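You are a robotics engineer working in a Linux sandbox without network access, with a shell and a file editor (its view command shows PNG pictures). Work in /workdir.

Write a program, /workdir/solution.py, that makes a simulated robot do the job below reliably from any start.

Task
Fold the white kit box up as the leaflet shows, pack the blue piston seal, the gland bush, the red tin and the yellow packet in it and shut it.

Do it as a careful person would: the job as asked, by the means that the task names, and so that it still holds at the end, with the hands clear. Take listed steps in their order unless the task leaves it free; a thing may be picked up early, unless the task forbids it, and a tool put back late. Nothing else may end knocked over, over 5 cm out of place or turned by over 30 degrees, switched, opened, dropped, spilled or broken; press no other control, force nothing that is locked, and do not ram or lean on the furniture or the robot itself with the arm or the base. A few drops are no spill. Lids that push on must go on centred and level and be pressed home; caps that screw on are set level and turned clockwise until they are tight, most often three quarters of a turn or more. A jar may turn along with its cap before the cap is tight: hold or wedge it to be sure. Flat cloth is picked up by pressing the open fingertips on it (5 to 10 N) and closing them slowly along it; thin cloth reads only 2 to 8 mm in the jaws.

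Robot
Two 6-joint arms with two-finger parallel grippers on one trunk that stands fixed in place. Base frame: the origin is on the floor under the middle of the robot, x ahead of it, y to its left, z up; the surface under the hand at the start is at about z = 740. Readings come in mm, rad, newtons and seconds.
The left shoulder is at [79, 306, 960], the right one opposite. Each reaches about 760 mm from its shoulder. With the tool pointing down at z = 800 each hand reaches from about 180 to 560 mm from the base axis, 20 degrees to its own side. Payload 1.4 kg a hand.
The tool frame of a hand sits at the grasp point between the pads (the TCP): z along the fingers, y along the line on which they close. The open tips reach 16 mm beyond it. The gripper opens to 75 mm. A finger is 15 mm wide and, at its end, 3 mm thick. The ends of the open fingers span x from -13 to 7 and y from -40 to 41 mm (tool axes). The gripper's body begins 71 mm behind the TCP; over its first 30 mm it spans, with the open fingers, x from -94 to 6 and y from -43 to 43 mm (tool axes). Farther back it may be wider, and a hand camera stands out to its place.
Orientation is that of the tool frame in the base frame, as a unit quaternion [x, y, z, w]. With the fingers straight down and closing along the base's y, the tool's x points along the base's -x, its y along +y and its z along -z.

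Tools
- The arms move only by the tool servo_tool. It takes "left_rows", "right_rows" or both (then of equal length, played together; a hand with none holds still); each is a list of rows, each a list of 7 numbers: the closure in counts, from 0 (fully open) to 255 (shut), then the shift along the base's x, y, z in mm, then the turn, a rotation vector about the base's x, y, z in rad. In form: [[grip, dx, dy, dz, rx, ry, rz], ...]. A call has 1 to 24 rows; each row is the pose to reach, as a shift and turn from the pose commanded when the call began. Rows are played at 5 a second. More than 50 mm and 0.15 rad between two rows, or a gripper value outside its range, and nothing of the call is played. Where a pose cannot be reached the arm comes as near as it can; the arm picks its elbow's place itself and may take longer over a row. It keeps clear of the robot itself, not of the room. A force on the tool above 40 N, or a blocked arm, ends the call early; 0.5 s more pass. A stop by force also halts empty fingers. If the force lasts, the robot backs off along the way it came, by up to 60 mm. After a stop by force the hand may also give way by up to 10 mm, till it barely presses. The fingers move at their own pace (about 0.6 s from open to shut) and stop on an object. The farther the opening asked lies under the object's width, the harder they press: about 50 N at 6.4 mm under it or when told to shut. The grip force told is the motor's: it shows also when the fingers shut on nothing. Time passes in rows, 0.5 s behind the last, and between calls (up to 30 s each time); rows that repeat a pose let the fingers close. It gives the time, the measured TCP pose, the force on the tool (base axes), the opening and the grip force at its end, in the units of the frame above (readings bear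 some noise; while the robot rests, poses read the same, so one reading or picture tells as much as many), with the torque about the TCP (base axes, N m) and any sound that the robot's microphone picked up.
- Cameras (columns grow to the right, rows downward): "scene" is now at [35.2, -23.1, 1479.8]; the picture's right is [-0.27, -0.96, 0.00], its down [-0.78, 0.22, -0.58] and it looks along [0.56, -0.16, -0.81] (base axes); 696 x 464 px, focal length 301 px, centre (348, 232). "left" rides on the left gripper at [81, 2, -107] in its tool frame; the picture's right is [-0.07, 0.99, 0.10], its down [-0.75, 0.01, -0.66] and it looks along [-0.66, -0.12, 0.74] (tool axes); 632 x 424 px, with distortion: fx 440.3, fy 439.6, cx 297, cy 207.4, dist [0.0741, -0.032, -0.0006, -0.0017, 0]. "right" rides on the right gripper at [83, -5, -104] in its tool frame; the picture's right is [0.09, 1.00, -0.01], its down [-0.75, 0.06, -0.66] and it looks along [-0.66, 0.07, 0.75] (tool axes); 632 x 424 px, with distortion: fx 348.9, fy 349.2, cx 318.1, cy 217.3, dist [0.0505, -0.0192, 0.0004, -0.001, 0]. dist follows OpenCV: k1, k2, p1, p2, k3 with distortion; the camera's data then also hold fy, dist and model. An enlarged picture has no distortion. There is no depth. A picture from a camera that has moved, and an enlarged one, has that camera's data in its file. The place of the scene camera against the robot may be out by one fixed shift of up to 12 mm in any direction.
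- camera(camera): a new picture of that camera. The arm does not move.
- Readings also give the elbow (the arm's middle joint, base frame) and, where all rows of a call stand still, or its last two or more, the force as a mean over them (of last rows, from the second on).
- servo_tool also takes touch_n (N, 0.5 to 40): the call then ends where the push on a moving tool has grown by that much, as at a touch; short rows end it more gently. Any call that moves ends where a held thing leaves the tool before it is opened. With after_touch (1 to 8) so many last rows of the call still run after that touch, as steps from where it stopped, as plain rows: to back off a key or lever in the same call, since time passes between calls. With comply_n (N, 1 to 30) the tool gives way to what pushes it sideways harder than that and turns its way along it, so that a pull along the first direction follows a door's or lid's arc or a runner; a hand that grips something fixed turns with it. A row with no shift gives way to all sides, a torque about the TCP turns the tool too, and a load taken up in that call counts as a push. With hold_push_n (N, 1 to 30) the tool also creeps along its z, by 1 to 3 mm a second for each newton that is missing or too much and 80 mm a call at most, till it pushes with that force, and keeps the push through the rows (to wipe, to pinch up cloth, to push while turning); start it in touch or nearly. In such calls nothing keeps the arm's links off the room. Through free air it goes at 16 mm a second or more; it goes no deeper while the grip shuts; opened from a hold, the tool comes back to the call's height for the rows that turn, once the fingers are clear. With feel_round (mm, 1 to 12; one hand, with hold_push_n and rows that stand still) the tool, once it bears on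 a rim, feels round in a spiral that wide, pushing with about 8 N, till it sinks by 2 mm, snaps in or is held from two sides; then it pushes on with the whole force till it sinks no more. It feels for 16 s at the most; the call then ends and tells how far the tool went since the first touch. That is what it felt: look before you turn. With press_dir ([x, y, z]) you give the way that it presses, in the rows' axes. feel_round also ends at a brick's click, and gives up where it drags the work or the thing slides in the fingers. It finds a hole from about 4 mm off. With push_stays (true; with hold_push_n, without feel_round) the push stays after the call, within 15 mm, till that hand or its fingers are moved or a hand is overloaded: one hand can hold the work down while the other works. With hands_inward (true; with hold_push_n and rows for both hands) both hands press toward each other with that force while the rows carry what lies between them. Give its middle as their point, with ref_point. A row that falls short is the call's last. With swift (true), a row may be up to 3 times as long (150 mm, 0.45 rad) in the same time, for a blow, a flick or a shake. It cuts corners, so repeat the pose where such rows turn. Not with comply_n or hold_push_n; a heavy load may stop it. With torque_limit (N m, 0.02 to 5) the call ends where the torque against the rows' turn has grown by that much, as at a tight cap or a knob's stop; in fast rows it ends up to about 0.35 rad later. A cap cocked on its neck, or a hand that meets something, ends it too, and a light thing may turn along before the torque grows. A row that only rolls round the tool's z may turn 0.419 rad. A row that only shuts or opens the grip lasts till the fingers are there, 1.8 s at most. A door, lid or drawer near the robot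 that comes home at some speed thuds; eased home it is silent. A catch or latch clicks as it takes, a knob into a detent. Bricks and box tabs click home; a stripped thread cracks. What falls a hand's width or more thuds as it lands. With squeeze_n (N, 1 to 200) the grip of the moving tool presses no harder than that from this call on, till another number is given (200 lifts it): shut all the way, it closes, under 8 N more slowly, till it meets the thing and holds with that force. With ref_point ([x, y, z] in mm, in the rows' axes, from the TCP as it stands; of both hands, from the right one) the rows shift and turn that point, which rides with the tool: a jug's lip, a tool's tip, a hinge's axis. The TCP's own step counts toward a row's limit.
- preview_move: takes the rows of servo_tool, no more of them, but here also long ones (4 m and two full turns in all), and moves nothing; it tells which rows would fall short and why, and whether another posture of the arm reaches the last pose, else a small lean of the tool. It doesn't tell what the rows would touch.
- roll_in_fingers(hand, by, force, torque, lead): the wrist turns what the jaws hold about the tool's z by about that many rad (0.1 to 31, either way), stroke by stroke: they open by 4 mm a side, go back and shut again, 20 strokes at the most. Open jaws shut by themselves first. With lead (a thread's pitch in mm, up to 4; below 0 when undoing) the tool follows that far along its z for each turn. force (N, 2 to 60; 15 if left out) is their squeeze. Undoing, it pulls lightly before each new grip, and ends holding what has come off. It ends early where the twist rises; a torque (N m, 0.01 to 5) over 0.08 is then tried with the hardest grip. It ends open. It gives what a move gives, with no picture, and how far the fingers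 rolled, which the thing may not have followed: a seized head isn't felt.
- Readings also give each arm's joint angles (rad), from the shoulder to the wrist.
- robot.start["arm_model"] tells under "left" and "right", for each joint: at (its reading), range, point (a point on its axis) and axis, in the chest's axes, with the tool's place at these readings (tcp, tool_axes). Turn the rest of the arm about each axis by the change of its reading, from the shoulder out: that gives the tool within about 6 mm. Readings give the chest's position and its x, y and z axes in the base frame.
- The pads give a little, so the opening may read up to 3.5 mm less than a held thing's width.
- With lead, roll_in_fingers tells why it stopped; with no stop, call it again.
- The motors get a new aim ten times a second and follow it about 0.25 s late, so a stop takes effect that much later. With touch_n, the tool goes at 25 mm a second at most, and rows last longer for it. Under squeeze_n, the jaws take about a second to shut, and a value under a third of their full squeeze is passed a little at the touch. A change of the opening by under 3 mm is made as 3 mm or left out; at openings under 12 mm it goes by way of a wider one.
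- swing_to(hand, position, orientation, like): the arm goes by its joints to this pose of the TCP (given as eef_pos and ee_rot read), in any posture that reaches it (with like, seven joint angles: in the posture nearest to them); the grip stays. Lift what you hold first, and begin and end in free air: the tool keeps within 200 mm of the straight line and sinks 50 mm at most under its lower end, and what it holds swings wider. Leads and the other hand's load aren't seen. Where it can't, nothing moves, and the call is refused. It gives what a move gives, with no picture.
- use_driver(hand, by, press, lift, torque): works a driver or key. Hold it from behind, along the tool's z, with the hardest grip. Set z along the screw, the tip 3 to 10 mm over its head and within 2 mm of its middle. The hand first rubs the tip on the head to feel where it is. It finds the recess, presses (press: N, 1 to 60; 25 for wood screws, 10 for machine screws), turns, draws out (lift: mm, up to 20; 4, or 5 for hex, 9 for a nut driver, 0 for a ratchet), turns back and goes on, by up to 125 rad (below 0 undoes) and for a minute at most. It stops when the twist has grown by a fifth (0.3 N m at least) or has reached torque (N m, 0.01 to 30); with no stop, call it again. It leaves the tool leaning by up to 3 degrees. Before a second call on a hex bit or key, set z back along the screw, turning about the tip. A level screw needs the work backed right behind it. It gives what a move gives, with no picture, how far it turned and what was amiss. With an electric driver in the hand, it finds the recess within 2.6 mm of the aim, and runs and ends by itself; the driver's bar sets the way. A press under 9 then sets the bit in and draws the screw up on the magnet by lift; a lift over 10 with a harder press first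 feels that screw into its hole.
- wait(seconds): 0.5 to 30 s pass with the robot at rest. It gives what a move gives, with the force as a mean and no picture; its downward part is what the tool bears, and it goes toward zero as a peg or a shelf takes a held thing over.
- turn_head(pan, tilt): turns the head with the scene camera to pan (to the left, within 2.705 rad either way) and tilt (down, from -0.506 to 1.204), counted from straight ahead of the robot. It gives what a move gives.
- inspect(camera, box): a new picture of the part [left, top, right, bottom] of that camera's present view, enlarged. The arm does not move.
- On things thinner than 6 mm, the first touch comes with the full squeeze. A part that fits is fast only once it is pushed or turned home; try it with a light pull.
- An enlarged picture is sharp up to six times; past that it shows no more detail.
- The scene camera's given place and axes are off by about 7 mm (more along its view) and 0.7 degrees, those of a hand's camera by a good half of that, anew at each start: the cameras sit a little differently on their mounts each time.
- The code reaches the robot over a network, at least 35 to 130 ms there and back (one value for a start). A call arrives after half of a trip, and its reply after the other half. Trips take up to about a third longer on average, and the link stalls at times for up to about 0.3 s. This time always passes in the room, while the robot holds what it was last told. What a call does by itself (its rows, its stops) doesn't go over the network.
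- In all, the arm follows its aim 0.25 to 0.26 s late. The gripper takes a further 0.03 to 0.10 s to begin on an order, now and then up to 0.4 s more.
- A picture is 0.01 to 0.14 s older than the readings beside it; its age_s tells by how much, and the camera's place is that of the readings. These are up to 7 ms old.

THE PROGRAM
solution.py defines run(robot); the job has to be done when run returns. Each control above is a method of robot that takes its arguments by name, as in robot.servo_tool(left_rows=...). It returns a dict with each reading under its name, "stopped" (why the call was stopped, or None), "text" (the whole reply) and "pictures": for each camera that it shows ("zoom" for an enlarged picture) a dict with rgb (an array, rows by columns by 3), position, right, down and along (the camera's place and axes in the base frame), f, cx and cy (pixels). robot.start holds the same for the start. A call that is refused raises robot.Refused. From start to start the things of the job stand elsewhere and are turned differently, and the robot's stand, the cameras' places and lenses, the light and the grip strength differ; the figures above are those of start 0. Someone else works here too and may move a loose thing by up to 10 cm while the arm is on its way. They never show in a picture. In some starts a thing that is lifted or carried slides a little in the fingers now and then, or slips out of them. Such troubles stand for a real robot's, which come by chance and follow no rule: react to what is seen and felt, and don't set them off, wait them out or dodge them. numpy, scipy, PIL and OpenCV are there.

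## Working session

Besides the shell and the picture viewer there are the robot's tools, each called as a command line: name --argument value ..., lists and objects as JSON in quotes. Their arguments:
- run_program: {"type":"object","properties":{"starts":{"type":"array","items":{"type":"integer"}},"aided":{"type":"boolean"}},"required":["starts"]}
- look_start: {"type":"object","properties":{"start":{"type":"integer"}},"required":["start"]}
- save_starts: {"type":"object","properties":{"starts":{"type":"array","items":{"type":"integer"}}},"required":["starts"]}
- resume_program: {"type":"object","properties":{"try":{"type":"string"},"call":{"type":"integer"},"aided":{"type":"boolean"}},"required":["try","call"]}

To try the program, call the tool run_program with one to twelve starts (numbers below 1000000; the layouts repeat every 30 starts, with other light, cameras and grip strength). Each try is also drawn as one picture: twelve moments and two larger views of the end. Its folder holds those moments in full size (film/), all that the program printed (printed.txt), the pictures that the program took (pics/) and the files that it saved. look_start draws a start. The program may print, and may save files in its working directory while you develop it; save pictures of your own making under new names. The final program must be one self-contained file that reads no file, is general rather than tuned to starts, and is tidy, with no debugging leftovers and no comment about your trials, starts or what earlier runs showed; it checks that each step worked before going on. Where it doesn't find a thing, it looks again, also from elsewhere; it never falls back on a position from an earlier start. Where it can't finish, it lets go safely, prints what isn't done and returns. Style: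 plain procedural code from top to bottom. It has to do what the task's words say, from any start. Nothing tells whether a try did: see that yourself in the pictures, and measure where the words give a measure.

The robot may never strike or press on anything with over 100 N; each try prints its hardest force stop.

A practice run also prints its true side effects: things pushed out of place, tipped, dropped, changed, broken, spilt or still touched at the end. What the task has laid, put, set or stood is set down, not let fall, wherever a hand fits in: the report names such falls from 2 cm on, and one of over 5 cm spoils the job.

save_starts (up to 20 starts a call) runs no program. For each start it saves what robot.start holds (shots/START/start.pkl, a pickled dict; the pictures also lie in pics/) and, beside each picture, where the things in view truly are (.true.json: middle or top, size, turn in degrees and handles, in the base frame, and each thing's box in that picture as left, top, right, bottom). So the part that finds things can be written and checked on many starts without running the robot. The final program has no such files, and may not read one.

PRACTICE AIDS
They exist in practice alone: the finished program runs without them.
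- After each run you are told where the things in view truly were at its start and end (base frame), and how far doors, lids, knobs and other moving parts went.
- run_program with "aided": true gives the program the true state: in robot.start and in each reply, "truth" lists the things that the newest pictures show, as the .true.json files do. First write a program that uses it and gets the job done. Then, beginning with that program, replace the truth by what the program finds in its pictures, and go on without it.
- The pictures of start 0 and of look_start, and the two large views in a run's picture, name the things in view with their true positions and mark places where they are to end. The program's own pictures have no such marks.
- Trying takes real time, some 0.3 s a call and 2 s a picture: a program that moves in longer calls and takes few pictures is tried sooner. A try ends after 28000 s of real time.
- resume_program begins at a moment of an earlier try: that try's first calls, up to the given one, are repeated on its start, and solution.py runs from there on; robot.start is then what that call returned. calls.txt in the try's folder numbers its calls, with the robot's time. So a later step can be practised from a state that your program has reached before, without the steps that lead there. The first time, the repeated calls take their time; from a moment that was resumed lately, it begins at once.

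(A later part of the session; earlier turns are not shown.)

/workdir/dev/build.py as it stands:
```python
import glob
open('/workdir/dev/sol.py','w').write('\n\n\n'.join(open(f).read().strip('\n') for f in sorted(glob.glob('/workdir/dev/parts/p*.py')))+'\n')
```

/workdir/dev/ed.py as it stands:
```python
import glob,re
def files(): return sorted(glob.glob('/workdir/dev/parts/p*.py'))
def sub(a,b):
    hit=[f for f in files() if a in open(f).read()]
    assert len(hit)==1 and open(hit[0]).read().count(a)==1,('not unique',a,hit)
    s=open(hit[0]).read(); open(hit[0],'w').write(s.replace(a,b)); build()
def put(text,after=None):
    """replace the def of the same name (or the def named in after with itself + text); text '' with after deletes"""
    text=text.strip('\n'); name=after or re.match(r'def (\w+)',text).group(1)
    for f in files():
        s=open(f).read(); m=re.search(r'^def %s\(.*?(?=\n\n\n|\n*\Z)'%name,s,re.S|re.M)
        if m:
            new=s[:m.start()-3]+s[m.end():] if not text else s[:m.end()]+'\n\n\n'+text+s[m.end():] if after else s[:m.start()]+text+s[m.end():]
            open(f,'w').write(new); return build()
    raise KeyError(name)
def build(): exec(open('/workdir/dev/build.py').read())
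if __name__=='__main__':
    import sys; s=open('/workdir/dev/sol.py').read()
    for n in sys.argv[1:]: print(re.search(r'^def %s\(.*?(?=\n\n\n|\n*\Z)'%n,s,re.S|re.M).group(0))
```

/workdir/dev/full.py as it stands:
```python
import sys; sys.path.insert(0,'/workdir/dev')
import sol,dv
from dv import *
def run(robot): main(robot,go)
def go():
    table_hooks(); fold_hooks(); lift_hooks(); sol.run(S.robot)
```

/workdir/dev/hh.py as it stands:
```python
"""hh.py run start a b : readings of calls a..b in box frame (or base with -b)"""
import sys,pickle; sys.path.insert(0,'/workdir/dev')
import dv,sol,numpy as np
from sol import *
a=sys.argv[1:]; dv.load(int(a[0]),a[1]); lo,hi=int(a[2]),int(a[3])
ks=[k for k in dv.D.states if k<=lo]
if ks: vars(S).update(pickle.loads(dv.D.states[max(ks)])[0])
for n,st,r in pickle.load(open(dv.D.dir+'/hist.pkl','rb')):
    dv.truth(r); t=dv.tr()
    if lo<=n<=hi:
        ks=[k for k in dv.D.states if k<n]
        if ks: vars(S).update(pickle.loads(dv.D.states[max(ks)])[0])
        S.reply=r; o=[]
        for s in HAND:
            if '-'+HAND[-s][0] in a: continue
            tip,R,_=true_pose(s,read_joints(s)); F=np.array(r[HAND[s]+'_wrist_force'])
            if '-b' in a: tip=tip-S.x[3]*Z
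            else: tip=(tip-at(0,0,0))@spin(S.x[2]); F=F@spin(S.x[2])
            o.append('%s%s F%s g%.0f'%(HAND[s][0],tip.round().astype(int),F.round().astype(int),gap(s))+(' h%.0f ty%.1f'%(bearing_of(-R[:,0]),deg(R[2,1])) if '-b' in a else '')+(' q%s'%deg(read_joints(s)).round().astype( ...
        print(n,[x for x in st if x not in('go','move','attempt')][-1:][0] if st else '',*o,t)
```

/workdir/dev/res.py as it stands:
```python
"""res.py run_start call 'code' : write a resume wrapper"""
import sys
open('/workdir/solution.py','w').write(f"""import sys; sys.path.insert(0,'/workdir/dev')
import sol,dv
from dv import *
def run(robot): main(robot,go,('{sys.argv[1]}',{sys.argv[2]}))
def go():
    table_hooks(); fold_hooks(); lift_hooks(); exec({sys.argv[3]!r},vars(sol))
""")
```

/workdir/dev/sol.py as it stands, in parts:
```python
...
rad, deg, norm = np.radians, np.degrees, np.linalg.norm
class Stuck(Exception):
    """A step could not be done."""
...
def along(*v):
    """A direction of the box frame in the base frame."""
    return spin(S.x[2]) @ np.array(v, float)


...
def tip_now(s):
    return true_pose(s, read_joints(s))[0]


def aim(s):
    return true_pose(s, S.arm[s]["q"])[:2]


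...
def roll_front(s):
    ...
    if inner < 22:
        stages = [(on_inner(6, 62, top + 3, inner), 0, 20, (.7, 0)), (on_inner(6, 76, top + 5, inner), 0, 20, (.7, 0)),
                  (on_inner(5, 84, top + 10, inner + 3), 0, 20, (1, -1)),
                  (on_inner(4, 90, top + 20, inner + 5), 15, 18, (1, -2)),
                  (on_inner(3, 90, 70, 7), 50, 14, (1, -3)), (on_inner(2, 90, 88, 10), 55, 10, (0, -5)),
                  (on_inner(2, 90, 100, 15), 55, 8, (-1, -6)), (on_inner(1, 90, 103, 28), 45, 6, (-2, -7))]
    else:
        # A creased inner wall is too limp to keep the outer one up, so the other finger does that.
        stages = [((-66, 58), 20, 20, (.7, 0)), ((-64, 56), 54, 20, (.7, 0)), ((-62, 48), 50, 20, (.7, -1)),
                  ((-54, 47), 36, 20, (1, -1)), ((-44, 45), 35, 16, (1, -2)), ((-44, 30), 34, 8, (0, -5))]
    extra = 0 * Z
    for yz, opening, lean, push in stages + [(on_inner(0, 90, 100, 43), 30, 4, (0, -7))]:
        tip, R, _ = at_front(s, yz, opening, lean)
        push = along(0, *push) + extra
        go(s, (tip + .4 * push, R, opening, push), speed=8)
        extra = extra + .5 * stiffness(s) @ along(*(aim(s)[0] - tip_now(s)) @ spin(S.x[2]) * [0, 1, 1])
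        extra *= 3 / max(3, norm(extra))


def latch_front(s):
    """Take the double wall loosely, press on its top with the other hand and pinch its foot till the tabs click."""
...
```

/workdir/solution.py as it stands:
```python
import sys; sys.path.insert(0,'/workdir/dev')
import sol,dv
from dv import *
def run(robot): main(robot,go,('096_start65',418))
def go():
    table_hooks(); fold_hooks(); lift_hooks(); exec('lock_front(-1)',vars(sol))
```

resume_program --try "096_start65" --call 418 --aided true

```text
start 65: the program ran to its end; ended at 427 s after 76 calls; force stops 0; side effects: none; picture: runs/097_start65/film.png
truly, at the start (base frame, mm): white kit box middle [364.0, -9.0, 742.0], turned -87.0 degrees; blue piston seal middle [398.0, -228.0, 748.0], turned -38.0 degrees; white kit box inside top [365.0, -9.0, 743.0], turned -87.0 degrees; gland bush middle [378.0, 236.0, 749.0], turned 70.0 degrees; red tin middle [339.0, -319.0, 749.0], turned -112.0 degrees; yellow packet middle [260.0, 240.0, 750.0], turned 56.0 degrees; white kit box right side middle [369.0, -118.0, 742.0], turned to 0.0 degrees (shut 90.0, open 0.0); white kit box right front ear middle [270.0, -122.0, 742.0], turned to -0.0 degrees (shut 90.0, open 0.0); white kit box left front ear middle [260.0, 96.0, 742.0], turned to -0.0 degrees (shut 90.0, open 0.0); white kit box left side middle [359.0, 100.0, 742.0], turned to 0.0 degrees (shut 90.0, open 0.0); white kit box right back ear middle [465.0, -113.0, 742.0], turned to 0.0 degrees (shut 90.0, open 0.0); white kit box left back ear middle [455.0, 104.0, 742.0], turned to 0.0 degrees (shut 90.0, open 0.0); white kit box front wall middle [267.0, -13.0, 742.0], turned to -0.0 degrees (shut 90.0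, open 0.0); white kit box wall top middle [241.0, -14.0, 742.0], turned to -0.0 degrees (shut 90.0, open 0.0); white kit box inner wall middle [216.0, -15.0, 742.0], turned to 0.0 degrees (shut 90.0, open 0.0); white kit box back wall middle [460.0, -4.0, 742.0], turned to -0.0 degrees (shut 90.0, open 0.0)
truly, at the end (base frame, mm): white kit box middle [435.0, -27.0, 742.0], turned -113.0 degrees; blue piston seal middle [398.0, -228.0, 748.0], turned -38.0 degrees; white kit box inside top [437.0, -28.0, 743.0], turned -113.0 degrees; gland bush middle [378.0, 236.0, 749.0], turned 70.0 degrees; red tin middle [339.0, -319.0, 749.0], turned -112.0 degrees; yellow packet middle [260.0, 240.0, 750.0], turned 56.0 degrees; leaflet middle [627.0, 431.0, 873.0], turned -72.0 degrees
truly, parts that move: white kit box right side turns from 90 (shut) to 0 (open) degrees: 0 at the start, 0 to 161.1 on the way, 71.5 at the end; white kit box right front ear turns from 90 (shut) to 0 (open) degrees: -0 at the start, -78.9 to 172 on the way, 74.4 at the end; white kit box left front ear turns from 90 (shut) to 0 (open) degrees: -0 at the start, -78.9 to 172 on the way, 80.7 at the end; white kit box left side turns from 90 (shut) to 0 (open) degrees: 0 at the start, 0 to 161.2 on the way, 70.8 at the end; white kit box right back ear turns from 90 (shut) to 0 (open) degrees: 0 at the start, -78.9 to 172 on the way, 89.1 at the end; white kit box left back ear turns from 90 (shut) to 0 (open) degrees: 0 at the start, -78.9 to 172 on the way, 88.9 at the end; white kit box front wall turns from 90 (shut) to 0 (open) degrees: -0 at the start, -0.1 to 90.6 on the way, 51.3 at the end; white kit box wall top turns from 90 (shut) to 0 (open) degrees: -0 at the start, -9.9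 to 97.5 on the way, 8.5 at the end
```

```bash
cd /workdir && cat runs/097_start65/log.txt; python3 dev/hh.py 97 65 0 700
```

```text
421 look t362 0.85 [ 5.  -1.2 -0.1]
STOP 437 stopped in row 2 (left hand): the held thing left the tool; the commanded pose is now the measured one
439 roll_front t376 [443, 1, -103, 0] L85 R90 LF86 RF89 LB89 RB89 F59 T41 I31 | l e[ -9 -17  -9] F[ 0  3 -3] g30
STOP 441 stopped in row 2 (left hand): the held thing left the tool; the commanded pose is now the measured one
STOP 445 stopped in row 2 (left hand): the held thing left the tool; the commanded pose is now the measured one
STOP 449 stopped in row 2 (left hand): the held thing left the tool; the commanded pose is now the measured one
STOP 451 stopped in row 1 (left hand): the held thing left the tool; the commanded pose is now the measured one
STOP 455 stopped in row 2 (left hand): the held thing left the tool; the commanded pose is now the measured one
STUCK the box is not to be seen ['<module>', 'lock_front', 'look_at_front', 'look']
494 end real106 t427 [435, -27, -113, 0] L71 R72 LF81 RF74 F51 T8 I29
420 hold l[-130 -119   79] F[2 2 0] g75 r[11 21 -4] F[ 2  1 26] g0 [443, 0, -103, 0] L90 R90 LF89 RF89 LB89 RB89 F50 T53 I39
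423 roll_front l[-45 -77  64] F[0 0 0] g0 r[11 21 -5] F[ 2  2 27] g0 [443, 0, -103, 0] 
425 roll_front l[-43 -72  58] F[ 0 -2  3] g20 r[11 21 -5] F[ 2  1 26] g0 [443, 0, -103, 0] F56 T60 I41
427 roll_front l[-43 -85  50] F[0 2 0] g54 r[11 21 -4] F[ 2  1 28] g0 [443, 0, -103, 0] F39 T53 I39
429 roll_front l[-47 -89  33] F[-1 -1  1] g50 r[11 21 -4] F[ 2  1 28] g0 [443, 0, -103, 0] 
431 roll_front l[-48 -84  35] F[-2 -5  2] g34 r[11 21 -4] F[ 1  1 27] g0 [443, 0, -103, 0] LF86 F50 T36 I31
433 roll_front l[-49 -78  32] F[ 0 -5  3] g34 r[11 21 -4] F[ 1  1 26] g0 [443, 0, -103, 0] L88 F56
435 roll_front l[-52 -76  14] F[ 0 -5  0] g34 r[11 21 -4] F[ 2  0 27] g0 [443, 0, -103, 0] F58 T41
437 roll_front l[-53 -81   7] F[1 0 0] g30 r[ 4 26  4] F[1 2 4] g0 [443, 1, -103, 0] L85
439 roll_front l[-54 -79   5] F[-1 -5  2] g30 r[10 23 -1] F[ 2  1 26] g0 [443, 1, -103, 0] 
441 latch_front l[-53 -85  11] F[0 0 0] g22 r[ 3 26  4] F[1 1 4] g0 [442, 2, -103, 0] L71 LF78 F61 T33
443 latch_front l[-53 -85   9] F[-2 -6  7] g22 r[10 22 -4] F[ 4  0 27] g0 [442, 2, -103, 0] 
445 latch_front l[-53 -82  16] F[ 0  0 -2] g15 r[ 3 26  4] F[1 1 4] g0 [442, 2, -103, 0] L63 F70 T19 I24
447 latch_front l[-52 -82  15] F[-1 -2 12] g15 r[10 21 -6] F[ 2 -1 26] g0 [442, 2, -103, 0] 
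449 latch_front l[-55 -79  20] F[-2 -1  4] g12 r[ 1 26  4] F[-1  3  1] g0 [443, 4, -103, 0] LF83 F76 T11 I20
451 latch_front l[-55 -78  20] F[-1  0  1] g14 r[ 0 27  6] F[-2  1  1] g0 [444, 4, -103, 0] L66 F74 T13 I22
453 latch_front l[-53 -78  19] F[-1 -3  9] g12 r[ 7 22 -1] F[ 2  1 24] g0 [442, 4, -103, 0] L69 LF85 F78 T6
455 latch_front l[-54 -73  21] F[ 0  0 -1] g6 r[ 0 26  5] F[-1  1  1] g0 [442, 4, -103, 0] LF89 F89 T-10 I18
457 latch_front l[-53 -74  20] F[-2  1 10] g6 r[ 6 22 -1] F[ 1 -1 26] g0 [442, 4, -103, 0] 
459 latch_front l[-52 -74  21] F[-2 -1 11] g6 r[ 90 -65  11] F[-3  4 10] g0 [439, 2, -105, 1] R53 I15
461 latch_front l[-53 -75  20] F[-1 -1 15] g6 r[ 90 -65  11] F[-2  2  9] g0 [439, 1, -105, 1] 
463 latch_front l[-53 -76  20] F[ 0 -1 18] g6 r[ 90 -65  10] F[-2  2 11] g0 [439, 1, -105, 1] 
465 latch_front l[-53 -77  18] F[ 0  0 25] g6 r[ 90 -65  10] F[-2  2  9] g0 [438, 1, -105, 1] 
467 latch_front l[-52 -75  20] F[-1 -2 14] g6 r[ 90 -66  10] F[-3  2 10] g0 [438, 1, -105, 1] 
469 latch_front l[-45 -75  14] F[-1 -1  1] g40 r[100 -75   3] F[-1  1  9] g0 [435, -23, -110, 0] L71 R59 LF81 RF80 F58 T8 I29
471 park l[-45 -75  14] F[ 0 -1  0] g40 r[191 -21 100] F[0 0 0] g75 [435, -27, -113, 0] R71 RF74 F54
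472 park l[-45 -75  14] F[-1 -1  0] g40 r[191 -21 100] F[ 1 -2  1] g75 [435, -27, -113, 0] 
474 look_at_front l[-135 -116   79] F[1 3 0] g75 r[191 -21 100] F[ 1 -1  0] g75 [435, -27, -113, 0] F51
475 look_at_front l[-136 -117   80] F[1 1 0] g75 r[191 -21 100] F[ 1 -1  0] g75 [435, -27, -113, 0] 
481 let_go l[-135 -115  119] F[ 0  0 -2] g75 r[191 -21 100] F[ 0 -2  0] g75 [435, -27, -113, 0] 
483 let_go l[-135 -115  119] F[-1  1 -2] g75 r[191 -21 100] F[ 1  0 -1] g75 [435, -27, -113, 0] 
484 let_go l[-136 -115  119] F[-1  0 -1] g75 r[191 -21 100] F[ 1 -2 -1] g75 [435, -27, -113, 0] 
486 let_go l[-136 -115  119] F[ 1 -1 -1] g75 r[192 -21 140] F[1 0 0] g75 [435, -27, -113, 0] 
488 let_go l[-136 -115  119] F[ 1  0 -2] g75 r[192 -21 141] F[ 0  0 -1] g75 [435, -27, -113, 0] 
489 let_go l[-136 -115  119] F[ 0  0 -2] g75 r[191 -19 142] F[ 0 -2 -1] g75 [435, -27, -113, 0] 
491 clear_view l[-361 -275  205] F[ 1 -1  0] g75 r[450 -80 207] F[ 0 -1 -1] g75 [435, -27, -113, 0] 
493 clear_view l[-455 -342  219] F[ 3 -2 -1] g75 r[ 557 -105  218] F[-3 -1 -1] g75 [435, -27, -113, 0] 
```

```bash
cd /workdir && grep -h "roll_front t" runs/0[89]*/log.txt | sed 's/.*| l e//' | cut -d']' -f1 | tr -d '[' | python3 -c "
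import sys,numpy as np
a=np.array([list(map(float,l.split())) for l in sys.stdin]); print(len(a)); print(np.percentile(a,[0,3,5,10,50,90,97,100],axis=0)); print(np.sort(np.hypot(a[:,1],a[:,2]))[-12:])"; grep -n "e{" dev/*.py | head -3;  grep -n "' e'\|\" e\"" dev/*.py | head -3
```

```text
71
[[ -9.  -27.  -11. ]
 [ -6.9 -18.8 -10. ]
 [ -6.  -16.5  -9.5]
 [ -5.  -13.   -9. ]
 [ -3.    0.   -5. ]
 [ -1.    2.   -2. ]
 [  1.    2.   -2. ]
 [  8.    7.   30. ]]
[13.45362405 13.60147051 14.4222051  15.8113883  16.64331698 17.49285568
 18.35755975 19.23538406 21.02379604 26.57066051 28.16025568 30.8058436 ]
```

```bash
cd /workdir && grep "roll_front t" runs/0[89]*/log.txt | sed 's/runs.//; s/.log.txt//; s/roll_front t[0-9]* \[[^]]*\]//' | python3 -c "
import sys,re
for l in sys.stdin:
    e=list(map(float,l.split('| l e[')[1].split(']')[0].split()))
    if (e[1]**2+e[2]**2)**.5>7.5: print(re.sub(r' (L|R|LF|RF|LB|RB)(8[6-9]|9[0-2])\b','',l.strip()))
"; grep -n "e%\|e{\| e'" dev/dbg.py dev/*log*.py 2>/dev/null | head; ls dev
```

```text
083_start10:615  F90 T12 I135 | l e[ -4   2 -11] F[-2 -3  2] g30
083_start10:664  F47 T16 I108 | l e[ 6  7 30] F[  4   4 -25] g30
083_start10:730  L83 LF26 F2 T11 I72 | l e[ -3 -27  -8] F[-1  3 -6] g30
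083_start7:659  L85 LF29 F1 T29 I60 | l e[ -1 -25  -9] F[-1  3 -6] g30
083_start7:711  L80 I58 | l e[ -9 -12  -8] F[ 0  2 -3] g30
083_start7:762   | l e[ -7 -13  -9] F[-1  2 -2] g30
083_start7:813  L84 LF27 | l e[ -5 -14  -9] F[-1  2 -3] g31
083_start7:864  LF31 I60 | l e[ -2 -11  -8] F[-2  2 -3] g30
084_start38:399  RB85 F90 T98 I55 | l e[-4 -1 -9] F[-1 -1 -2] g30
085_start13:711  RB74 F88 T97 I59 | l e[-1 -1 -9] F[ 0 -2 -1] g30
085_start3:459  F88 T87 I72 | l e[ -1  -2 -10] F[-1 -2 -1] g30
092_start63:566  F88 T97 I58 | l e[ -2   2 -10] F[-1 -2 -1] g30
096_start65:441  LF37 F0 T48 I38 | l e[  8 -19  -9] F[-2  1 -3] g30
096_start65:492  L85 | l e[ 1 -9 -8] F[-2  1 -2] g30
096_start65:541  L80 LF30 T44 I35 | l e[ -5 -15  -9] F[-1  2 -2] g30
096_start65:592  L85 LF36 T42 I32 | l e[  1 -10  -9] F[-2  2 -2] g30
096_start65:643  L80 LF30 T43 I35 | l e[ -5 -16  -9] F[-1  2 -2] g30
096_start68:421  F88 T97 I57 | l e[ -6   1 -10] F[-1 -2 -1] g30
097_start65:439  L85 F59 T41 I31 | l e[ -9 -17  -9] F[ 0  3 -3] g30
H.npy
__pycache__
au.py
build.py
bx.py
col.py
dr.py
dry.py
dv.py
ed.py
ev.py
full.py
good_095.py
hh.py
hs.py
kin.py
lay.py
leaf.pkl
lf.py
lg.py
mo.py
mont.py
old_roll.txt
opt.py
parts
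pk.py
ra.py
res.py
rl.py
shape.py
sol.py
st.py
tops.pkl
v.py
vis0.py
vp.py
vv.py
```

```bash
cd /workdir/dev && cat > /tmp/e1.py <<'EOF'
from ed import *
sub('''        stages = [((-66, 58), 20, 20, (.7, 0)), ((-64, 56), 54, 20, (.7, 0)), ((-62, 48), 50, 20, (.7, -1)),
                  ((-54, 47), 36, 20, (1, -1)), ((-44, 45), 35, 16, (1, -2)), ((-44, 30), 34, 8, (0, -5))]
''','''        stages = [((-73, 62), 0, 4, (0, 0)), ((-72, 60), 50, 4, (0, 0)), ((-70, 53), 50, 18, (0, -1)),
                  ((-65, 53), 34, 20, (.7, -1)), ((-55, 51), 34, 20, (1, -1)), ((-45, 47), 34, 16, (1, -2)),
                  ((-45, 30), 33, 8, (0, -5))]
''')
sub('''        extra *= 3 / max(3, norm(extra))
''','''        extra *= 3 / max(3, norm(extra))
    if (aim(s)[0] - tip_now(s)) @ along(0, 1, 0) > 8:
        raise Stuck("the inner wall has slipped off the finger")
''')
EOF
PYTHONPATH=. python3 /tmp/e1.py; cd ..; grep -n " e" dev/build.py | grep -n tip_now | cut -c1-300; python3 dev/res.py 096_start65 418 'lock_front(-1)'; awk 'length>120' dev/sol.py
```

```text
(no output)
```

resume_program --try "096_start65" --call 418 --aided true

```text
start 65: the program ran to its end; ended at 535 s after 222 calls; force stops 0; side effects: none; picture: runs/098_start65/film.png
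truly, at the start (base frame, mm): white kit box middle [364.0, -9.0, 742.0], turned -87.0 degrees; blue piston seal middle [398.0, -228.0, 748.0], turned -38.0 degrees; white kit box inside top [365.0, -9.0, 743.0], turned -87.0 degrees; gland bush middle [378.0, 236.0, 749.0], turned 70.0 degrees; red tin middle [339.0, -319.0, 749.0], turned -112.0 degrees; yellow packet middle [260.0, 240.0, 750.0], turned 56.0 degrees; white kit box right side middle [369.0, -118.0, 742.0], turned to 0.0 degrees (shut 90.0, open 0.0); white kit box right front ear middle [270.0, -122.0, 742.0], turned to -0.0 degrees (shut 90.0, open 0.0); white kit box left front ear middle [260.0, 96.0, 742.0], turned to -0.0 degrees (shut 90.0, open 0.0); white kit box left side middle [359.0, 100.0, 742.0], turned to 0.0 degrees (shut 90.0, open 0.0); white kit box right back ear middle [465.0, -113.0, 742.0], turned to 0.0 degrees (shut 90.0, open 0.0); white kit box left back ear middle [455.0, 104.0, 742.0], turned to 0.0 degrees (shut 90.0, open 0.0); white kit box front wall middle [267.0, -13.0, 742.0], turned to -0.0 degrees (shut 90.0, open 0.0); white kit box wall top middle [241.0, -14.0, 742.0], turned to -0.0 degrees (shut 90.0, open 0.0); white kit box inner wall middle [216.0, -15.0, 742.0], turned to 0.0 degrees (shut 90.0, open 0.0); white kit box back wall middle [460.0, -4.0, 742.0], turned to -0.0 degrees (shut 90.0, open 0.0)
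truly, at the end (base frame, mm): white kit box middle [449.0, -7.0, 742.0], turned -103.0 degrees; blue piston seal middle [398.0, -228.0, 748.0], turned -38.0 degrees; white kit box inside top [450.0, -7.0, 743.0], turned -103.0 degrees; gland bush middle [378.0, 236.0, 749.0], turned 70.0 degrees; red tin middle [339.0, -319.0, 749.0], turned -112.0 degrees; yellow packet middle [260.0, 240.0, 750.0], turned 56.0 degrees; white kit box right side middle [429.0, -91.0, 764.0], turned to 90.2 degrees (shut 90.0, open 0.0); white kit box right back ear middle [504.0, -82.0, 764.0], turned to 89.2 degrees (shut 90.0, open 0.0); white kit box left front ear middle [393.0, 66.0, 765.0], turned to 90.8 degrees (shut 90.0, open 0.0); white kit box inner wall middle [367.0, 12.0, 797.0], turned to 38.7 degrees (shut 90.0, open 0.0); white kit box right front ear middle [367.0, -47.0, 764.0], turned to 90.0 degrees (shut 90.0, open 0.0); white kit box back wall middle [543.0, -29.0, 742.0], turned to -0.0 degrees (shut 90.0, open 0.0); white kit box left back ear middle [532.0, 37.0, 764.0], turned to 89.0 degrees (shut 90.0, open 0.0); white kit box front wall middle [362.0, 13.0, 759.0], turned to 50.1 degrees (shut 90.0, open 0.0); white kit box wall top middle [349.0, 16.0, 780.0], turned to 53.2 degrees (shut 90.0, open 0.0); white kit box left side middle [468.0, 78.0, 764.0], turned to 89.5 degrees (shut 90.0, open 0.0)
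truly, parts that move: white kit box right side turns from 90 (shut) to 0 (open) degrees: 0 at the start, 0 to 91.8 on the way, 90.2 at the end; white kit box right front ear turns from 90 (shut) to 0 (open) degrees: -0 at the start, -0 to 149.7 on the way, 90 at the end; white kit box left front ear turns from 90 (shut) to 0 (open) degrees: -0 at the start, -0 to 150.8 on the way, 90.8 at the end; white kit box left side turns from 90 (shut) to 0 (open) degrees: 0 at the start, 0 to 91.7 on the way, 89.5 at the end; white kit box right back ear turns from 90 (shut) to 0 (open) degrees: 0 at the start, 0 to 89.3 on the way, 89.2 at the end; white kit box left back ear turns from 90 (shut) to 0 (open) degrees: 0 at the start, 0 to 89.1 on the way, 89 at the end; white kit box front wall turns from 90 (shut) to 0 (open) degrees: -0 at the start, -0 to 63.3 on the way, 50.1 at the end; white kit box wall top turns from 90 (shut) to 0 (open) degrees: -0 at the start, -0 to 74.2 on the way, 53.2 at the end
```

```bash
cd /workdir && cat runs/098_start65/log.txt; python3 dev/hh.py 98 65 0 470
```

```text
421 look t362 0.88 [ 5.1 -1.2 -0.1]
PRINT roll_front: the inner wall has slipped off the finger
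455 look t386 0.78 [ 5.4 -0.6  0.1] F51/50 T48/53 I56/39
458 look t391 0.85 [ 5.  -0.9 -0.1] I55/39
PRINT roll_front: the inner wall has slipped off the finger
492 look t416 0.79 [ 5.8 -1.3  0. ] F51/50 T58/53 I42/39
495 look t421 0.85 [ 5.6 -1.7 -0.2]
PRINT roll_front: the inner wall has slipped off the finger
529 look t446 0.79 [ 5.5 -0.9  0.1] F51/50 T52/53 I48/39
532 look t451 0.85 [ 5.1 -1.1 -0. ] I48/39
PRINT roll_front: the inner wall has slipped off the finger
566 look t475 0.82 [ 5.5 -0.8  0.2] F51/50 T60/53 I40/39
569 look t481 0.87 [ 5.6 -1.3  0. ] T60/53
PRINT roll_front: the inner wall has slipped off the finger
603 look t505 0.83 [ 5.3 -1.1  0.3] F51/50 T56/53 I44/39
606 look t510 0.85 [ 5.  -1.4  0.1]
PRINT roll_front: the inner wall has slipped off the finger
640 look t534 0.81 [ 5.  -0.8  0.3] F51/50 T60/53 I40/39
STUCK the front wall's tabs do not click home ['<module>', 'lock_front']
640 end real208 t534 [449, -7, -103, 0] L90 R90 LF91 RF90 LB89 RB89 F50 T53 I39
420 hold l[-137 -124   79] F[1 2 1] g75 r[ 6 14 -2] F[ 2  1 26] g0 [443, 0, -103, 0] L90 R90 LF89 RF90 LB89 RB89 F50 T53 I39
423 roll_front l[-44 -78  65] F[0 0 1] g0 r[12 21 -5] F[ 1  1 27] g0 [443, 0, -103, 0] 
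425 roll_front l[-44 -74  63] F[ 0 -3  1] g0 r[12 21 -5] F[ 1  1 27] g0 [443, 0, -103, 0] T57
427 roll_front l[-43 -93  60] F[0 2 1] g50 r[12 21 -5] F[ 2  2 26] g0 [443, 0, -103, 0] T62 I43
429 roll_front l[-44 -91  46] F[1 4 1] g50 r[11 21 -5] F[ 2  2 28] g0 [443, 0, -103, 0] F47 T70 I48
431 roll_front l[-46 -87  45] F[-1 -6  4] g34 r[12 21 -5] F[ 1  1 26] g0 [443, 0, -103, 0] T72
433 roll_front l[-46 -85  44] F[-1 -9 11] g34 r[12 21 -5] F[ 2  1 26] g0 [443, 0, -103, 0] 
435 roll_front l[-46 -81  45] F[ -1 -12  16] g34 r[11 21 -5] F[ 2  1 26] g0 [443, 0, -103, 0] LF114 RF113 F52
437 roll_front l[-45 -77  46] F[ -2 -10  22] g34 r[11 21 -5] F[ 1  0 27] g0 [443, 0, -103, 0] L91 LF143 RF142 F59 T67 I53
439 roll_front l[-46 -76  42] F[ -2 -12  30] g30 r[11 21 -5] F[ 1  1 27] g0 [443, 0, -103, 0] LF145 T70 I50
441 let_go l[-44 -74  47] F[-3 -6 24] g30 r[ 4 27  5] F[2 1 5] g0 [443, 0, -103, 0] RF145
443 let_go l[-53 -67  53] F[1 1 0] g44 r[ 4 28  5] F[1 1 3] g0 [444, 1, -103, 0] LF95 RF92 F63 T67 I46
445 let_go l[-55 -66  90] F[ 0  0 -1] g44 r[ 4 28  5] F[0 1 3] g0 [444, 1, -103, 0] L90 LF91 F50 T53 I39
446 let_go l[-54 -66  90] F[ 0 -1 -1] g44 r[ 4 28  5] F[0 1 2] g0 [444, 1, -103, 0] 
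448 let_go l[-54 -66  90] F[ 1  0 -1] g44 r[23 24 38] F[-1  1  0] g14 [445, -1, -103, 0] 
450 let_go l[-54 -66  90] F[ 0  1 -2] g44 r[23 25 89] F[-1  2 -1] g14 [445, -1, -103, 0] 
451 let_go l[-54 -66  90] F[0 0 0] g44 r[23 25 90] F[ 0  0 -1] g14 [445, -1, -103, 0] 
453 look_at_front l[-135 -115   80] F[ 1  2 -1] g75 r[23 25 90] F[ 0  0 -1] g14 [445, -1, -103, 0] 
457 hold l[-136 -117   80] F[ 1  2 -1] g75 r[11 22 -3] F[ 2  2 26] g0 [445, -1, -103, 0] 
460 roll_front l[-46 -78  63] F[ 0 -1  0] g0 r[11 22 -4] F[ 1  1 27] g0 [445, -1, -103, 0] T56
462 roll_front l[-46 -74  62] F[ 0 -3  0] g0 r[11 22 -4] F[ 1  1 26] g0 [445, -1, -103, 0] T58
464 roll_front l[-43 -94  59] F[0 2 0] g50 r[11 22 -4] F[ 1  2 26] g0 [445, -1, -103, 0] T63 I44
466 roll_front l[-44 -91  45] F[0 2 1] g50 r[11 22 -4] F[ 2  2 28] g0 [445, -1, -103, 0] F48 T70 I48
468 roll_front l[-46 -86  46] F[-1 -4  3] g34 r[11 22 -4] F[ 1  1 26] g0 [445, -1, -103, 0] 
470 roll_front l[-46 -85  45] F[-1 -8  9] g34 r[11 22 -4] F[ 1  1 27] g0 [445, -1, -103, 0] T74
```

```bash
cd /workdir/dev && cat > /tmp/e1.py <<'EOF'
from ed import *
sub('''        stages = [((-73, 62), 0, 4, (0, 0)), ((-72, 60), 50, 4, (0, 0)), ((-70, 53), 50, 18, (0, -1)),
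                  ((-65, 53), 34, 20, (.7, -1)), ((-55, 51), 34, 20, (1, -1)), ((-45, 47), 34, 16, (1, -2)),
                  ((-45, 30), 33, 8, (0, -5))]
''','''        stages = [((-73, 62), 0, 8, (0, 0)), ((-73, 61), 50, 8, (0, 0)), ((-73, 59), 50, 32, (0, 0)),
                  ((-66, 61), 44, 36, (.7, 0)), ((-55, 61), 42, 35, (1, 0)), ((-44, 57), 39, 32, (1, -1)),
                  ((-45, 44), 34, 18, (1, -3)), ((-45, 30), 33, 8, (0, -5))]
''')
EOF
PYTHONPATH=. python3 /tmp/e1.py; cd ..; python3 dev/res.py 096_start65 418 'lock_front(-1)'; awk 'length>120' dev/sol.py
```

```text
(no output)
```

resume_program --try "096_start65" --call 418 --aided true

```text
start 65: the program ran to its end; ended at 370 s after 13 calls; force stops 0; side effects: sk box is still touched; sk box inner is still touched; picture: runs/099_start65/film.png
truly, at the start (base frame, mm): white kit box middle [364.0, -9.0, 742.0], turned -87.0 degrees; blue piston seal middle [398.0, -228.0, 748.0], turned -38.0 degrees; white kit box inside top [365.0, -9.0, 743.0], turned -87.0 degrees; gland bush middle [378.0, 236.0, 749.0], turned 70.0 degrees; red tin middle [339.0, -319.0, 749.0], turned -112.0 degrees; yellow packet middle [260.0, 240.0, 750.0], turned 56.0 degrees; white kit box right side middle [369.0, -118.0, 742.0], turned to 0.0 degrees (shut 90.0, open 0.0); white kit box right front ear middle [270.0, -122.0, 742.0], turned to -0.0 degrees (shut 90.0, open 0.0); white kit box left front ear middle [260.0, 96.0, 742.0], turned to -0.0 degrees (shut 90.0, open 0.0); white kit box left side middle [359.0, 100.0, 742.0], turned to 0.0 degrees (shut 90.0, open 0.0); white kit box right back ear middle [465.0, -113.0, 742.0], turned to 0.0 degrees (shut 90.0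, open 0.0); white kit box left back ear middle [455.0, 104.0, 742.0], turned to 0.0 degrees (shut 90.0, open 0.0); white kit box front wall middle [267.0, -13.0, 742.0], turned to -0.0 degrees (shut 90.0, open 0.0); white kit box wall top middle [241.0, -14.0, 742.0], turned to -0.0 degrees (shut 90.0, open 0.0); white kit box inner wall middle [216.0, -15.0, 742.0], turned to 0.0 degrees (shut 90.0, open 0.0); white kit box back wall middle [460.0, -4.0, 742.0], turned to -0.0 degrees (shut 90.0, open 0.0)
truly, at the end (base frame, mm): white kit box middle [443.0, 0.0, 742.0], turned -103.0 degrees; blue piston seal middle [398.0, -228.0, 748.0], turned -38.0 degrees; white kit box inside top [444.0, 0.0, 743.0], turned -103.0 degrees; gland bush middle [378.0, 236.0, 749.0], turned 70.0 degrees; red tin middle [339.0, -319.0, 749.0], turned -112.0 degrees; yellow packet middle [260.0, 240.0, 750.0], turned 56.0 degrees; white kit box left front ear middle [387.0, 73.0, 765.0], turned to 89.0 degrees (shut 90.0, open 0.0); white kit box wall top middle [347.0, 23.0, 782.0], turned to 63.1 degrees (shut 90.0, open 0.0); white kit box inner wall middle [369.0, 18.0, 792.0], turned to 43.8 degrees (shut 90.0, open 0.0); white kit box front wall middle [358.0, 20.0, 760.0], turned to 54.4 degrees (shut 90.0, open 0.0); white kit box right back ear middle [498.0, -75.0, 764.0], turned to 89.3 degrees (shut 90.0, open 0.0); white kit box back wall middle [537.0, -22.0, 742.0], turned to 0.0 degrees (shut 90.0, open 0.0); white kit box right side middle [423.0, -84.0, 764.0], turned to 90.0 degrees (shut 90.0, open 0.0); white kit box left back ear middle [526.0, 44.0, 764.0], turned to 89.1 degrees (shut 90.0, open 0.0); white kit box left side middle [462.0, 85.0, 764.0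], turned to 89.5 degrees (shut 90.0, open 0.0); white kit box right front ear middle [360.0, -40.0, 764.0], turned to 89.1 degrees (shut 90.0, open 0.0)
truly, parts that move: white kit box right side turns from 90 (shut) to 0 (open) degrees: 0 at the start, 0 to 90 on the way, 90 at the end; white kit box right front ear turns from 90 (shut) to 0 (open) degrees: -0 at the start, -0 to 89.1 on the way, 89.1 at the end; white kit box left front ear turns from 90 (shut) to 0 (open) degrees: -0 at the start, -0 to 89 on the way, 89 at the end; white kit box left side turns from 90 (shut) to 0 (open) degrees: 0 at the start, 0 to 89.5 on the way, 89.5 at the end; white kit box right back ear turns from 90 (shut) to 0 (open) degrees: 0 at the start, 0 to 89.3 on the way, 89.3 at the end; white kit box left back ear turns from 90 (shut) to 0 (open) degrees: 0 at the start, 0 to 89.1 on the way, 89.1 at the end; white kit box front wall turns from 90 (shut) to 0 (open) degrees: -0 at the start, -0 to 54.4 on the way, 54.4 at the end; white kit box wall top turns from 90 (shut) to 0 (open) degrees: -0 at the start, -0 to 63.1 on the way, 63.1 at the end
```

```bash
cd /workdir && cat runs/099_start65/log.txt; python3 dev/hh.py 99 65 0 460
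```

```text
421 look t362 0.85 [ 5.1 -1.2 -0.1]
CRASH AttributeError("type object 'D' has no attribute 'w'") [('attempt', 1728), ('roll_front', 1466), ('rec', 113)]
431 end real12 t370 [443, 0, -103, 0] L90 R90 LF89 RF89 LB89 RB89 F54 T63 I44
420 hold l[-130 -118   79] F[1 2 1] g75 r[11 22 -2] F[ 2  1 26] g0 [443, 0, -103, 0] L90 R90 LF89 RF89 LB89 RB89 F50 T53 I39
423 roll_front l[-45 -79  64] F[ 0 -1  1] g0 r[12 21 -5] F[ 1  1 27] g0 [443, 0, -103, 0] 
425 roll_front l[-45 -75  63] F[ 0 -3  1] g0 r[12 21 -5] F[ 1  0 27] g0 [443, 0, -103, 0] T57
427 roll_front l[-44 -94  60] F[0 2 0] g50 r[12 21 -5] F[ 2  1 26] g0 [443, 0, -103, 0] T60 I42
429 roll_front l[-45 -93  47] F[0 1 1] g50 r[12 21 -5] F[ 2  2 28] g0 [443, 0, -103, 0] F48 T63
431 roll_front l[-45 -85  45] F[0 0 3] g44 r[12 21 -5] F[ 2  2 28] g0 [443, 0, -103, 0] F54 I44
```

```bash
cd /workdir && sed -n 100,120p solution.py | cut -c1-260; sed -n 1460,1470p solution.py
```

```text
(no output)
```

```bash
cd /workdir && wc solution.py dev/full.py; cat dev/res.py | cut -c1-200; grep -n "D\.w\b" dev/parts/* dev/build.py | cut -c1-300
```

```text
  6  18 218 solution.py
  6  18 182 dev/full.py
 12  36 400 total
"""res.py run_start call 'code' : write a resume wrapper"""
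import sys
open('/workdir/solution.py','w').write(f"""import sys; sys.path.insert(0,'/workdir/dev')
import sol,dv
from dv import *
def run(robot): main(robot,go,('{sys.argv[1]}',{sys.argv[2]}))
def go():
    table_hooks(); fold_hooks(); lift_hooks(); exec({sys.argv[3]!r},vars(sol))
""")
```

```bash
cd /workdir && sed -n 100,122p dev/dv.py | cut -c1-260
```

```text
        elif nm in names: out.append('%s%d/?'%(AB[t],round(e)))
    log(D.n,'look t%.0f %.2f'%(S.reply['t'],D.share),gauge()[:3],*out,*(['rock%d/%d'%(S.x[4],D.T['']['tilt'])] if S.x[4] or D.T.get('',{}).get('tilt') else [])); mark()
D.fix=False
def fold_hooks():
    hook('look',look_after); sol.print=lambda *a:log('PRINT',*a)
    for n in ('crease_top','roll_front','tip_box','raise_lid','twist_wings','twist_flap','shut_lid'): hook(n,lambda r,s,*a,n=n:show(n,[s]))
D.looks=[]
_fh=fold_hooks
def fold_hooks():
    _fh(); hook('look',None,lambda *a,**k:(D.looks.append((D.n,a,k,S.x.copy())),pickle.dump(D.looks,open('looks.pkl','wb'))))
def lift_hooks():
    o=[]
    def rec(r,s,*p,**k):
        if len(p[-1])>3 and p[-1][2]==44: o.append('/'.join('%.0f'%D.T[n]['now'] for n in D.w if n in D.T))
    def pre(s,crease,*a,**k): D.w=['front wall','wall top','inner wall'] if crease[1] else [sol.HAND[s]+' side']; o.clear()
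    hook('go',rec); hook("lift_edge",lambda r,*a,**k:log('LIFT',a[-1],*o[2:]),pre)
```

```bash
cd /workdir && echo "D.w=[]" >> dev/dv.py; python3 dev/res.py 096_start65 418 'lock_front(-1)'
```

```text
(no output)
```

resume_program --try "096_start65" --call 418 --aided true

```text
start 65: the program ran to its end; ended at 399 s after 51 calls; force stops 0; side effects: none; picture: runs/100_start65/film.png
truly, at the start (base frame, mm): white kit box middle [364.0, -9.0, 742.0], turned -87.0 degrees; blue piston seal middle [398.0, -228.0, 748.0], turned -38.0 degrees; white kit box inside top [365.0, -9.0, 743.0], turned -87.0 degrees; gland bush middle [378.0, 236.0, 749.0], turned 70.0 degrees; red tin middle [339.0, -319.0, 749.0], turned -112.0 degrees; yellow packet middle [260.0, 240.0, 750.0], turned 56.0 degrees; white kit box right side middle [369.0, -118.0, 742.0], turned to 0.0 degrees (shut 90.0, open 0.0); white kit box right front ear middle [270.0, -122.0, 742.0], turned to -0.0 degrees (shut 90.0, open 0.0); white kit box left front ear middle [260.0, 96.0, 742.0], turned to -0.0 degrees (shut 90.0, open 0.0); white kit box left side middle [359.0, 100.0, 742.0], turned to 0.0 degrees (shut 90.0, open 0.0); white kit box right back ear middle [465.0, -113.0, 742.0], turned to 0.0 degrees (shut 90.0, open 0.0); white kit box left back ear middle [455.0, 104.0, 742.0], turned to 0.0 degrees (shut 90.0, open 0.0); white kit box front wall middle [267.0, -13.0, 742.0], turned to -0.0 degrees (shut 90.0, open 0.0); white kit box wall top middle [241.0, -14.0, 742.0], turned to -0.0 degrees (shut 90.0, open 0.0); white kit box inner wall middle [216.0, -15.0, 742.0], turned to 0.0 degrees (shut 90.0, open 0.0); white kit box back wall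 middle [460.0, -4.0, 742.0], turned to -0.0 degrees (shut 90.0, open 0.0)
truly, at the end (base frame, mm): white kit box middle [442.0, 2.0, 742.0], turned -103.0 degrees; blue piston seal middle [398.0, -228.0, 748.0], turned -38.0 degrees; white kit box inside top [444.0, 2.0, 743.0], turned -103.0 degrees; gland bush middle [378.0, 236.0, 749.0], turned 70.0 degrees; red tin middle [339.0, -319.0, 749.0], turned -112.0 degrees; yellow packet middle [260.0, 240.0, 750.0], turned 56.0 degrees; white kit box left front ear middle [386.0, 75.0, 765.0], turned to 89.6 degrees (shut 90.0, open 0.0); white kit box left side middle [461.0, 87.0, 764.0], turned to 89.2 degrees (shut 90.0, open 0.0); white kit box wall top middle [373.0, 18.0, 787.0], turned to 86.5 degrees (shut 90.0, open 0.0); white kit box inner wall middle [376.0, 17.0, 765.0], turned to 92.5 degrees (shut 90.0, open 0.0); white kit box front wall middle [369.0, 19.0, 764.0], turned to 89.3 degrees (shut 90.0, open 0.0); white kit box right side middle [422.0, -82.0, 764.0], turned to 89.4 degrees (shut 90.0, open 0.0); white kit box left back ear middle [525.0, 46.0, 765.0], turned to 89.0 degrees (shut 90.0, open 0.0); white kit box right front ear middle [360.0, -39.0, 765.0], turned to 89.6 degrees (shut 90.0, open 0.0); white kit box right back ear middle [497.0, -73.0, 764.0], turned to 89.3 degrees (shut 90.0, open 0.0); white kit box back wall middle [536.0, -20.0, 742.0], turned to -0.0 degrees (shut 90.0, open 0.0)
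truly, parts that move: white kit box right side turns from 90 (shut) to 0 (open) degrees: 0 at the start, 0 to 90 on the way, 89.4 at the end; white kit box right front ear turns from 90 (shut) to 0 (open) degrees: -0 at the start, -0 to 89.6 on the way, 89.6 at the end; white kit box left front ear turns from 90 (shut) to 0 (open) degrees: -0 at the start, -0 to 89.6 on the way, 89.6 at the end; white kit box left side turns from 90 (shut) to 0 (open) degrees: 0 at the start, 0 to 89.6 on the way, 89.2 at the end; white kit box right back ear turns from 90 (shut) to 0 (open) degrees: 0 at the start, 0 to 89.3 on the way, 89.3 at the end; white kit box left back ear turns from 90 (shut) to 0 (open) degrees: 0 at the start, 0 to 89.1 on the way, 89 at the end; white kit box front wall turns from 90 (shut) to 0 (open) degrees: -0 at the start, -0 to 89.6 on the way, 89.3 at the end; white kit box wall top turns from 90 (shut) to 0 (open) degrees: -0 at the start, -0 to 94.3 on the way, 86.5 at the end
```

```bash
cd /workdir && cat runs/100_start65/log.txt; python3 dev/hh.py 100 65 0 460
```

```text
421 look t362 0.88 [ 5.1 -1.2 -0.1]
441 roll_front t376 [443, 0, -103, 0] L90 R90 LF90 RF90 LB89 RB89 F89 T94 I64 | l e[-3 -1 -7] F[ 0 -1 -2] g30
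STOP 445 stopped in row 2 (left hand): the held thing left the tool; the commanded pose is now the measured one
STOP 449 stopped in row 2 (left hand): the held thing left the tool; the commanded pose is now the measured one
NOTE 457 heard: click, click
469 look t399 0.85 [ 6.1 -1.   0.2] F90/89
469 end real55 t399 [442, 2, -103, 0] T86 I92
420 hold l[-129 -117   79] F[1 2 1] g75 r[13 22 -2] F[ 2  1 26] g0 [443, 0, -103, 0] L90 R90 LF89 RF90 LB89 RB89 F50 T53 I39
423 roll_front l[-45 -79  64] F[0 0 1] g0 r[12 21 -5] F[ 1  1 27] g0 [443, 0, -103, 0] 
425 roll_front l[-45 -75  62] F[ 0 -2  1] g0 r[12 21 -5] F[ 1  0 27] g0 [443, 0, -103, 0] F52 T58
427 roll_front l[-44 -93  60] F[0 3 0] g50 r[12 21 -5] F[ 2  2 26] g0 [443, 0, -103, 0] T60 I42
429 roll_front l[-45 -93  47] F[-1  3  1] g50 r[12 21 -5] F[ 2  1 28] g0 [443, 0, -103, 0] F48
431 roll_front l[-45 -85  46] F[0 0 2] g44 r[12 21 -5] F[ 2  1 28] g0 [443, 0, -103, 0] F53 T62 I43
433 roll_front l[-46 -73  45] F[ 0 -3  2] g41 r[12 21 -5] F[ 1  1 27] g0 [443, 0, -103, 0] F64
435 roll_front l[-46 -67  43] F[-1 -3  2] g38 r[12 21 -5] F[ 1  1 26] g0 [443, 0, -103, 0] F74
437 roll_front l[-46 -63  35] F[-1 -3  1] g32 r[11 21 -5] F[ 2  0 26] g0 [443, 0, -103, 0] F81 T75 I50
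439 roll_front l[-46 -61  24] F[ 0 -1  3] g32 r[11 21 -5] F[ 1  0 27] g0 [443, 0, -103, 0] F86 T79 I60
441 roll_front l[-48 -63   7] F[-1  0  3] g30 r[11 21 -5] F[ 1  1 27] g0 [443, 0, -103, 0] F89 T94 I64
443 latch_front l[-48 -62   8] F[-1 -2  1] g24 r[11 21 -5] F[ 2  1 26] g0 [443, 0, -103, 0] I67
445 latch_front l[-47 -66   8] F[ 0  0 -1] g15 r[ 4 26  4] F[1 1 4] g0 [443, 0, -103, 0] T73 I99
447 latch_front l[-47 -67   7] F[-1 -1  5] g14 r[11 22 -3] F[ 3  1 26] g0 [443, 0, -103, 0] 
449 latch_front l[-47 -70   8] F[1 1 0] g9 r[ 4 26  5] F[-1  1  5] g0 [442, 1, -103, 0] T77 I103
451 latch_front l[-47 -71   8] F[ 1  5 -2] g9 r[10 21 -3] F[ 2  1 27] g0 [442, 1, -103, 0] 
453 latch_front l[-47 -71   8] F[1 5 1] g9 r[11 20 -5] F[ 1  1 28] g0 [442, 1, -103, 0] 
455 latch_front l[-47 -71   7] F[-1  3  0] g9 r[ 70 -75  42] F[ 3 -1 29] g0 [442, 1, -103, 1] T79 I101
457 latch_front l[-47 -72   6] F[-2  4  6] g9 r[ 70 -74  41] F[ 3  0 28] g0 [442, 2, -103, 1] T86 I95
459 latch_front l[-47 -71   6] F[0 3 3] g9 r[ 70 -74  41] F[ 3 -1 28] g0 [442, 2, -103, 1] 
```

```bash
cd /workdir && python3 dev/res.py 096_start65 376 'lock_front(-1)'; python3 dev/hh.py 96 85 494 512
```

```text
494 crank l[-83 199  24] F[-5 -3  1] g0 r[ 23 177   1] F[ 0 -3 15] g0 [358, -20, -87, 34] LW93
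496 crank l[-79 199  24] F[-4 -2  1] g0 r[ 23 177   1] F[ 1 -2 16] g0 [358, -20, -87, 34] LW102
498 crank l[-75 198  23] F[-6 -2  3] g0 r[ 23 177   1] F[ 1 -3 16] g0 [358, -20, -87, 34] LW113
500 crank l[-69 198  18] F[-7 -4  5] g0 r[ 23 177   1] F[ 1 -3 17] g0 [358, -20, -87, 34] LW133
502 crank l[-65 198  13] F[-5 -4  5] g0 r[ 23 177   1] F[ 1 -3 15] g0 [358, -20, -87, 34] LW155
504 crank l[-64 199   9] F[-1  0  3] g0 r[ 20 179   5] F[-1  0  0] g0 [358, -20, -87, 34] LW170
506 let_go l[-84 184  37] F[ 1  4 -2] g14 r[ 20 179   5] F[1 0 1] g0 [358, -21, -87, 34] LW104
508 let_go l[-84 184  87] F[ 1  0 -1] g14 r[ 20 179   5] F[ 0 -1  1] g0 [358, -21, -87, 34] LW92
509 let_go l[-84 188  93] F[ 0 -3  0] g14 r[ 20 179   5] F[1 0 0] g0 [358, -21, -87, 34] 
511 let_go l[-83 188  93] F[-1 -1 -1] g14 r[ 39 162  37] F[-1  4 -2] g14 [358, -21, -87, 34] 
```

resume_program --try "096_start65" --call 376 --aided true

```text
start 65: the program ran to its end; ended at 366 s after 50 calls; force stops 0; side effects: none; picture: runs/101_start65/film.png
truly, at the start (base frame, mm): white kit box middle [364.0, -9.0, 742.0], turned -87.0 degrees; blue piston seal middle [398.0, -228.0, 748.0], turned -38.0 degrees; white kit box inside top [365.0, -9.0, 743.0], turned -87.0 degrees; gland bush middle [378.0, 236.0, 749.0], turned 70.0 degrees; red tin middle [339.0, -319.0, 749.0], turned -112.0 degrees; yellow packet middle [260.0, 240.0, 750.0], turned 56.0 degrees; white kit box right side middle [369.0, -118.0, 742.0], turned to 0.0 degrees (shut 90.0, open 0.0); white kit box right front ear middle [270.0, -122.0, 742.0], turned to -0.0 degrees (shut 90.0, open 0.0); white kit box left front ear middle [260.0, 96.0, 742.0], turned to -0.0 degrees (shut 90.0, open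 0.0); white kit box left side middle [359.0, 100.0, 742.0], turned to 0.0 degrees (shut 90.0, open 0.0); white kit box right back ear middle [465.0, -113.0, 742.0], turned to 0.0 degrees (shut 90.0, open 0.0); white kit box left back ear middle [455.0, 104.0, 742.0], turned to 0.0 degrees (shut 90.0, open 0.0); white kit box front wall middle [267.0, -13.0, 742.0], turned to -0.0 degrees (shut 90.0, open 0.0); white kit box wall top middle [241.0, -14.0, 742.0], turned to -0.0 degrees (shut 90.0, open 0.0); white kit box inner wall middle [216.0, -15.0, 742.0], turned to 0.0 degrees (shut 90.0, open 0.0); white kit box back wall middle [460.0, -4.0, 742.0], turned to -0.0 degrees (shut 90.0, open 0.0)
truly, at the end (base frame, mm): white kit box middle [444.0, 0.0, 742.0], turned -102.0 degrees; blue piston seal middle [398.0, -228.0, 748.0], turned -38.0 degrees; white kit box inside top [445.0, 0.0, 743.0], turned -102.0 degrees; gland bush middle [378.0, 236.0, 749.0], turned 70.0 degrees; red tin middle [339.0, -319.0, 749.0], turned -112.0 degrees; yellow packet middle [260.0, 240.0, 750.0], turned 56.0 degrees; white kit box left front ear middle [386.0, 71.0, 765.0], turned to 89.6 degrees (shut 90.0, open 0.0); white kit box left side middle [461.0, 85.0, 764.0], turned to 89.5 degrees (shut 90.0, open 0.0); white kit box wall top middle [374.0, 14.0, 787.0], turned to 84.7 degrees (shut 90.0, open 0.0); white kit box inner wall middle [378.0, 13.0, 765.0], turned to 94.3 degrees (shut 90.0, open 0.0); white kit box front wall middle [371.0, 15.0, 764.0], turned to 89.4 degrees (shut 90.0, open 0.0); white kit box right side middle [427.0, -85.0, 764.0], turned to 90.1 degrees (shut 90.0, open 0.0); white kit box right front ear middle [363.0, -43.0, 764.0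], turned to 89.6 degrees (shut 90.0, open 0.0); white kit box left back ear middle [526.0, 46.0, 764.0], turned to 89.1 degrees (shut 90.0, open 0.0); white kit box right back ear middle [501.0, -74.0, 764.0], turned to 89.3 degrees (shut 90.0, open 0.0); white kit box back wall middle [539.0, -20.0, 742.0], turned to -0.0 degrees (shut 90.0, open 0.0)
truly, parts that move: white kit box right side turns from 90 (shut) to 0 (open) degrees: 0 at the start, 0 to 161.1 on the way, 90.1 at the end; white kit box right front ear turns from 90 (shut) to 0 (open) degrees: -0 at the start, -78.9 to 172 on the way, 89.6 at the end; white kit box left front ear turns from 90 (shut) to 0 (open) degrees: -0 at the start, -78.9 to 172 on the way, 89.6 at the end; white kit box left side turns from 90 (shut) to 0 (open) degrees: 0 at the start, 0 to 161.2 on the way, 89.5 at the end; white kit box right back ear turns from 90 (shut) to 0 (open) degrees: 0 at the start, -78.9 to 172 on the way, 89.3 at the end; white kit box left back ear turns from 90 (shut) to 0 (open) degrees: 0 at the start, -78.9 to 172 on the way, 89.1 at the end; white kit box front wall turns from 90 (shut) to 0 (open) degrees: -0 at the start, -0.1 to 90.6 on the way, 89.4 at the end; white kit box wall top turns from 90 (shut) to 0 (open) degrees: -0 at the start, -0.3 to 97.6 on the way, 84.7 at the end
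```

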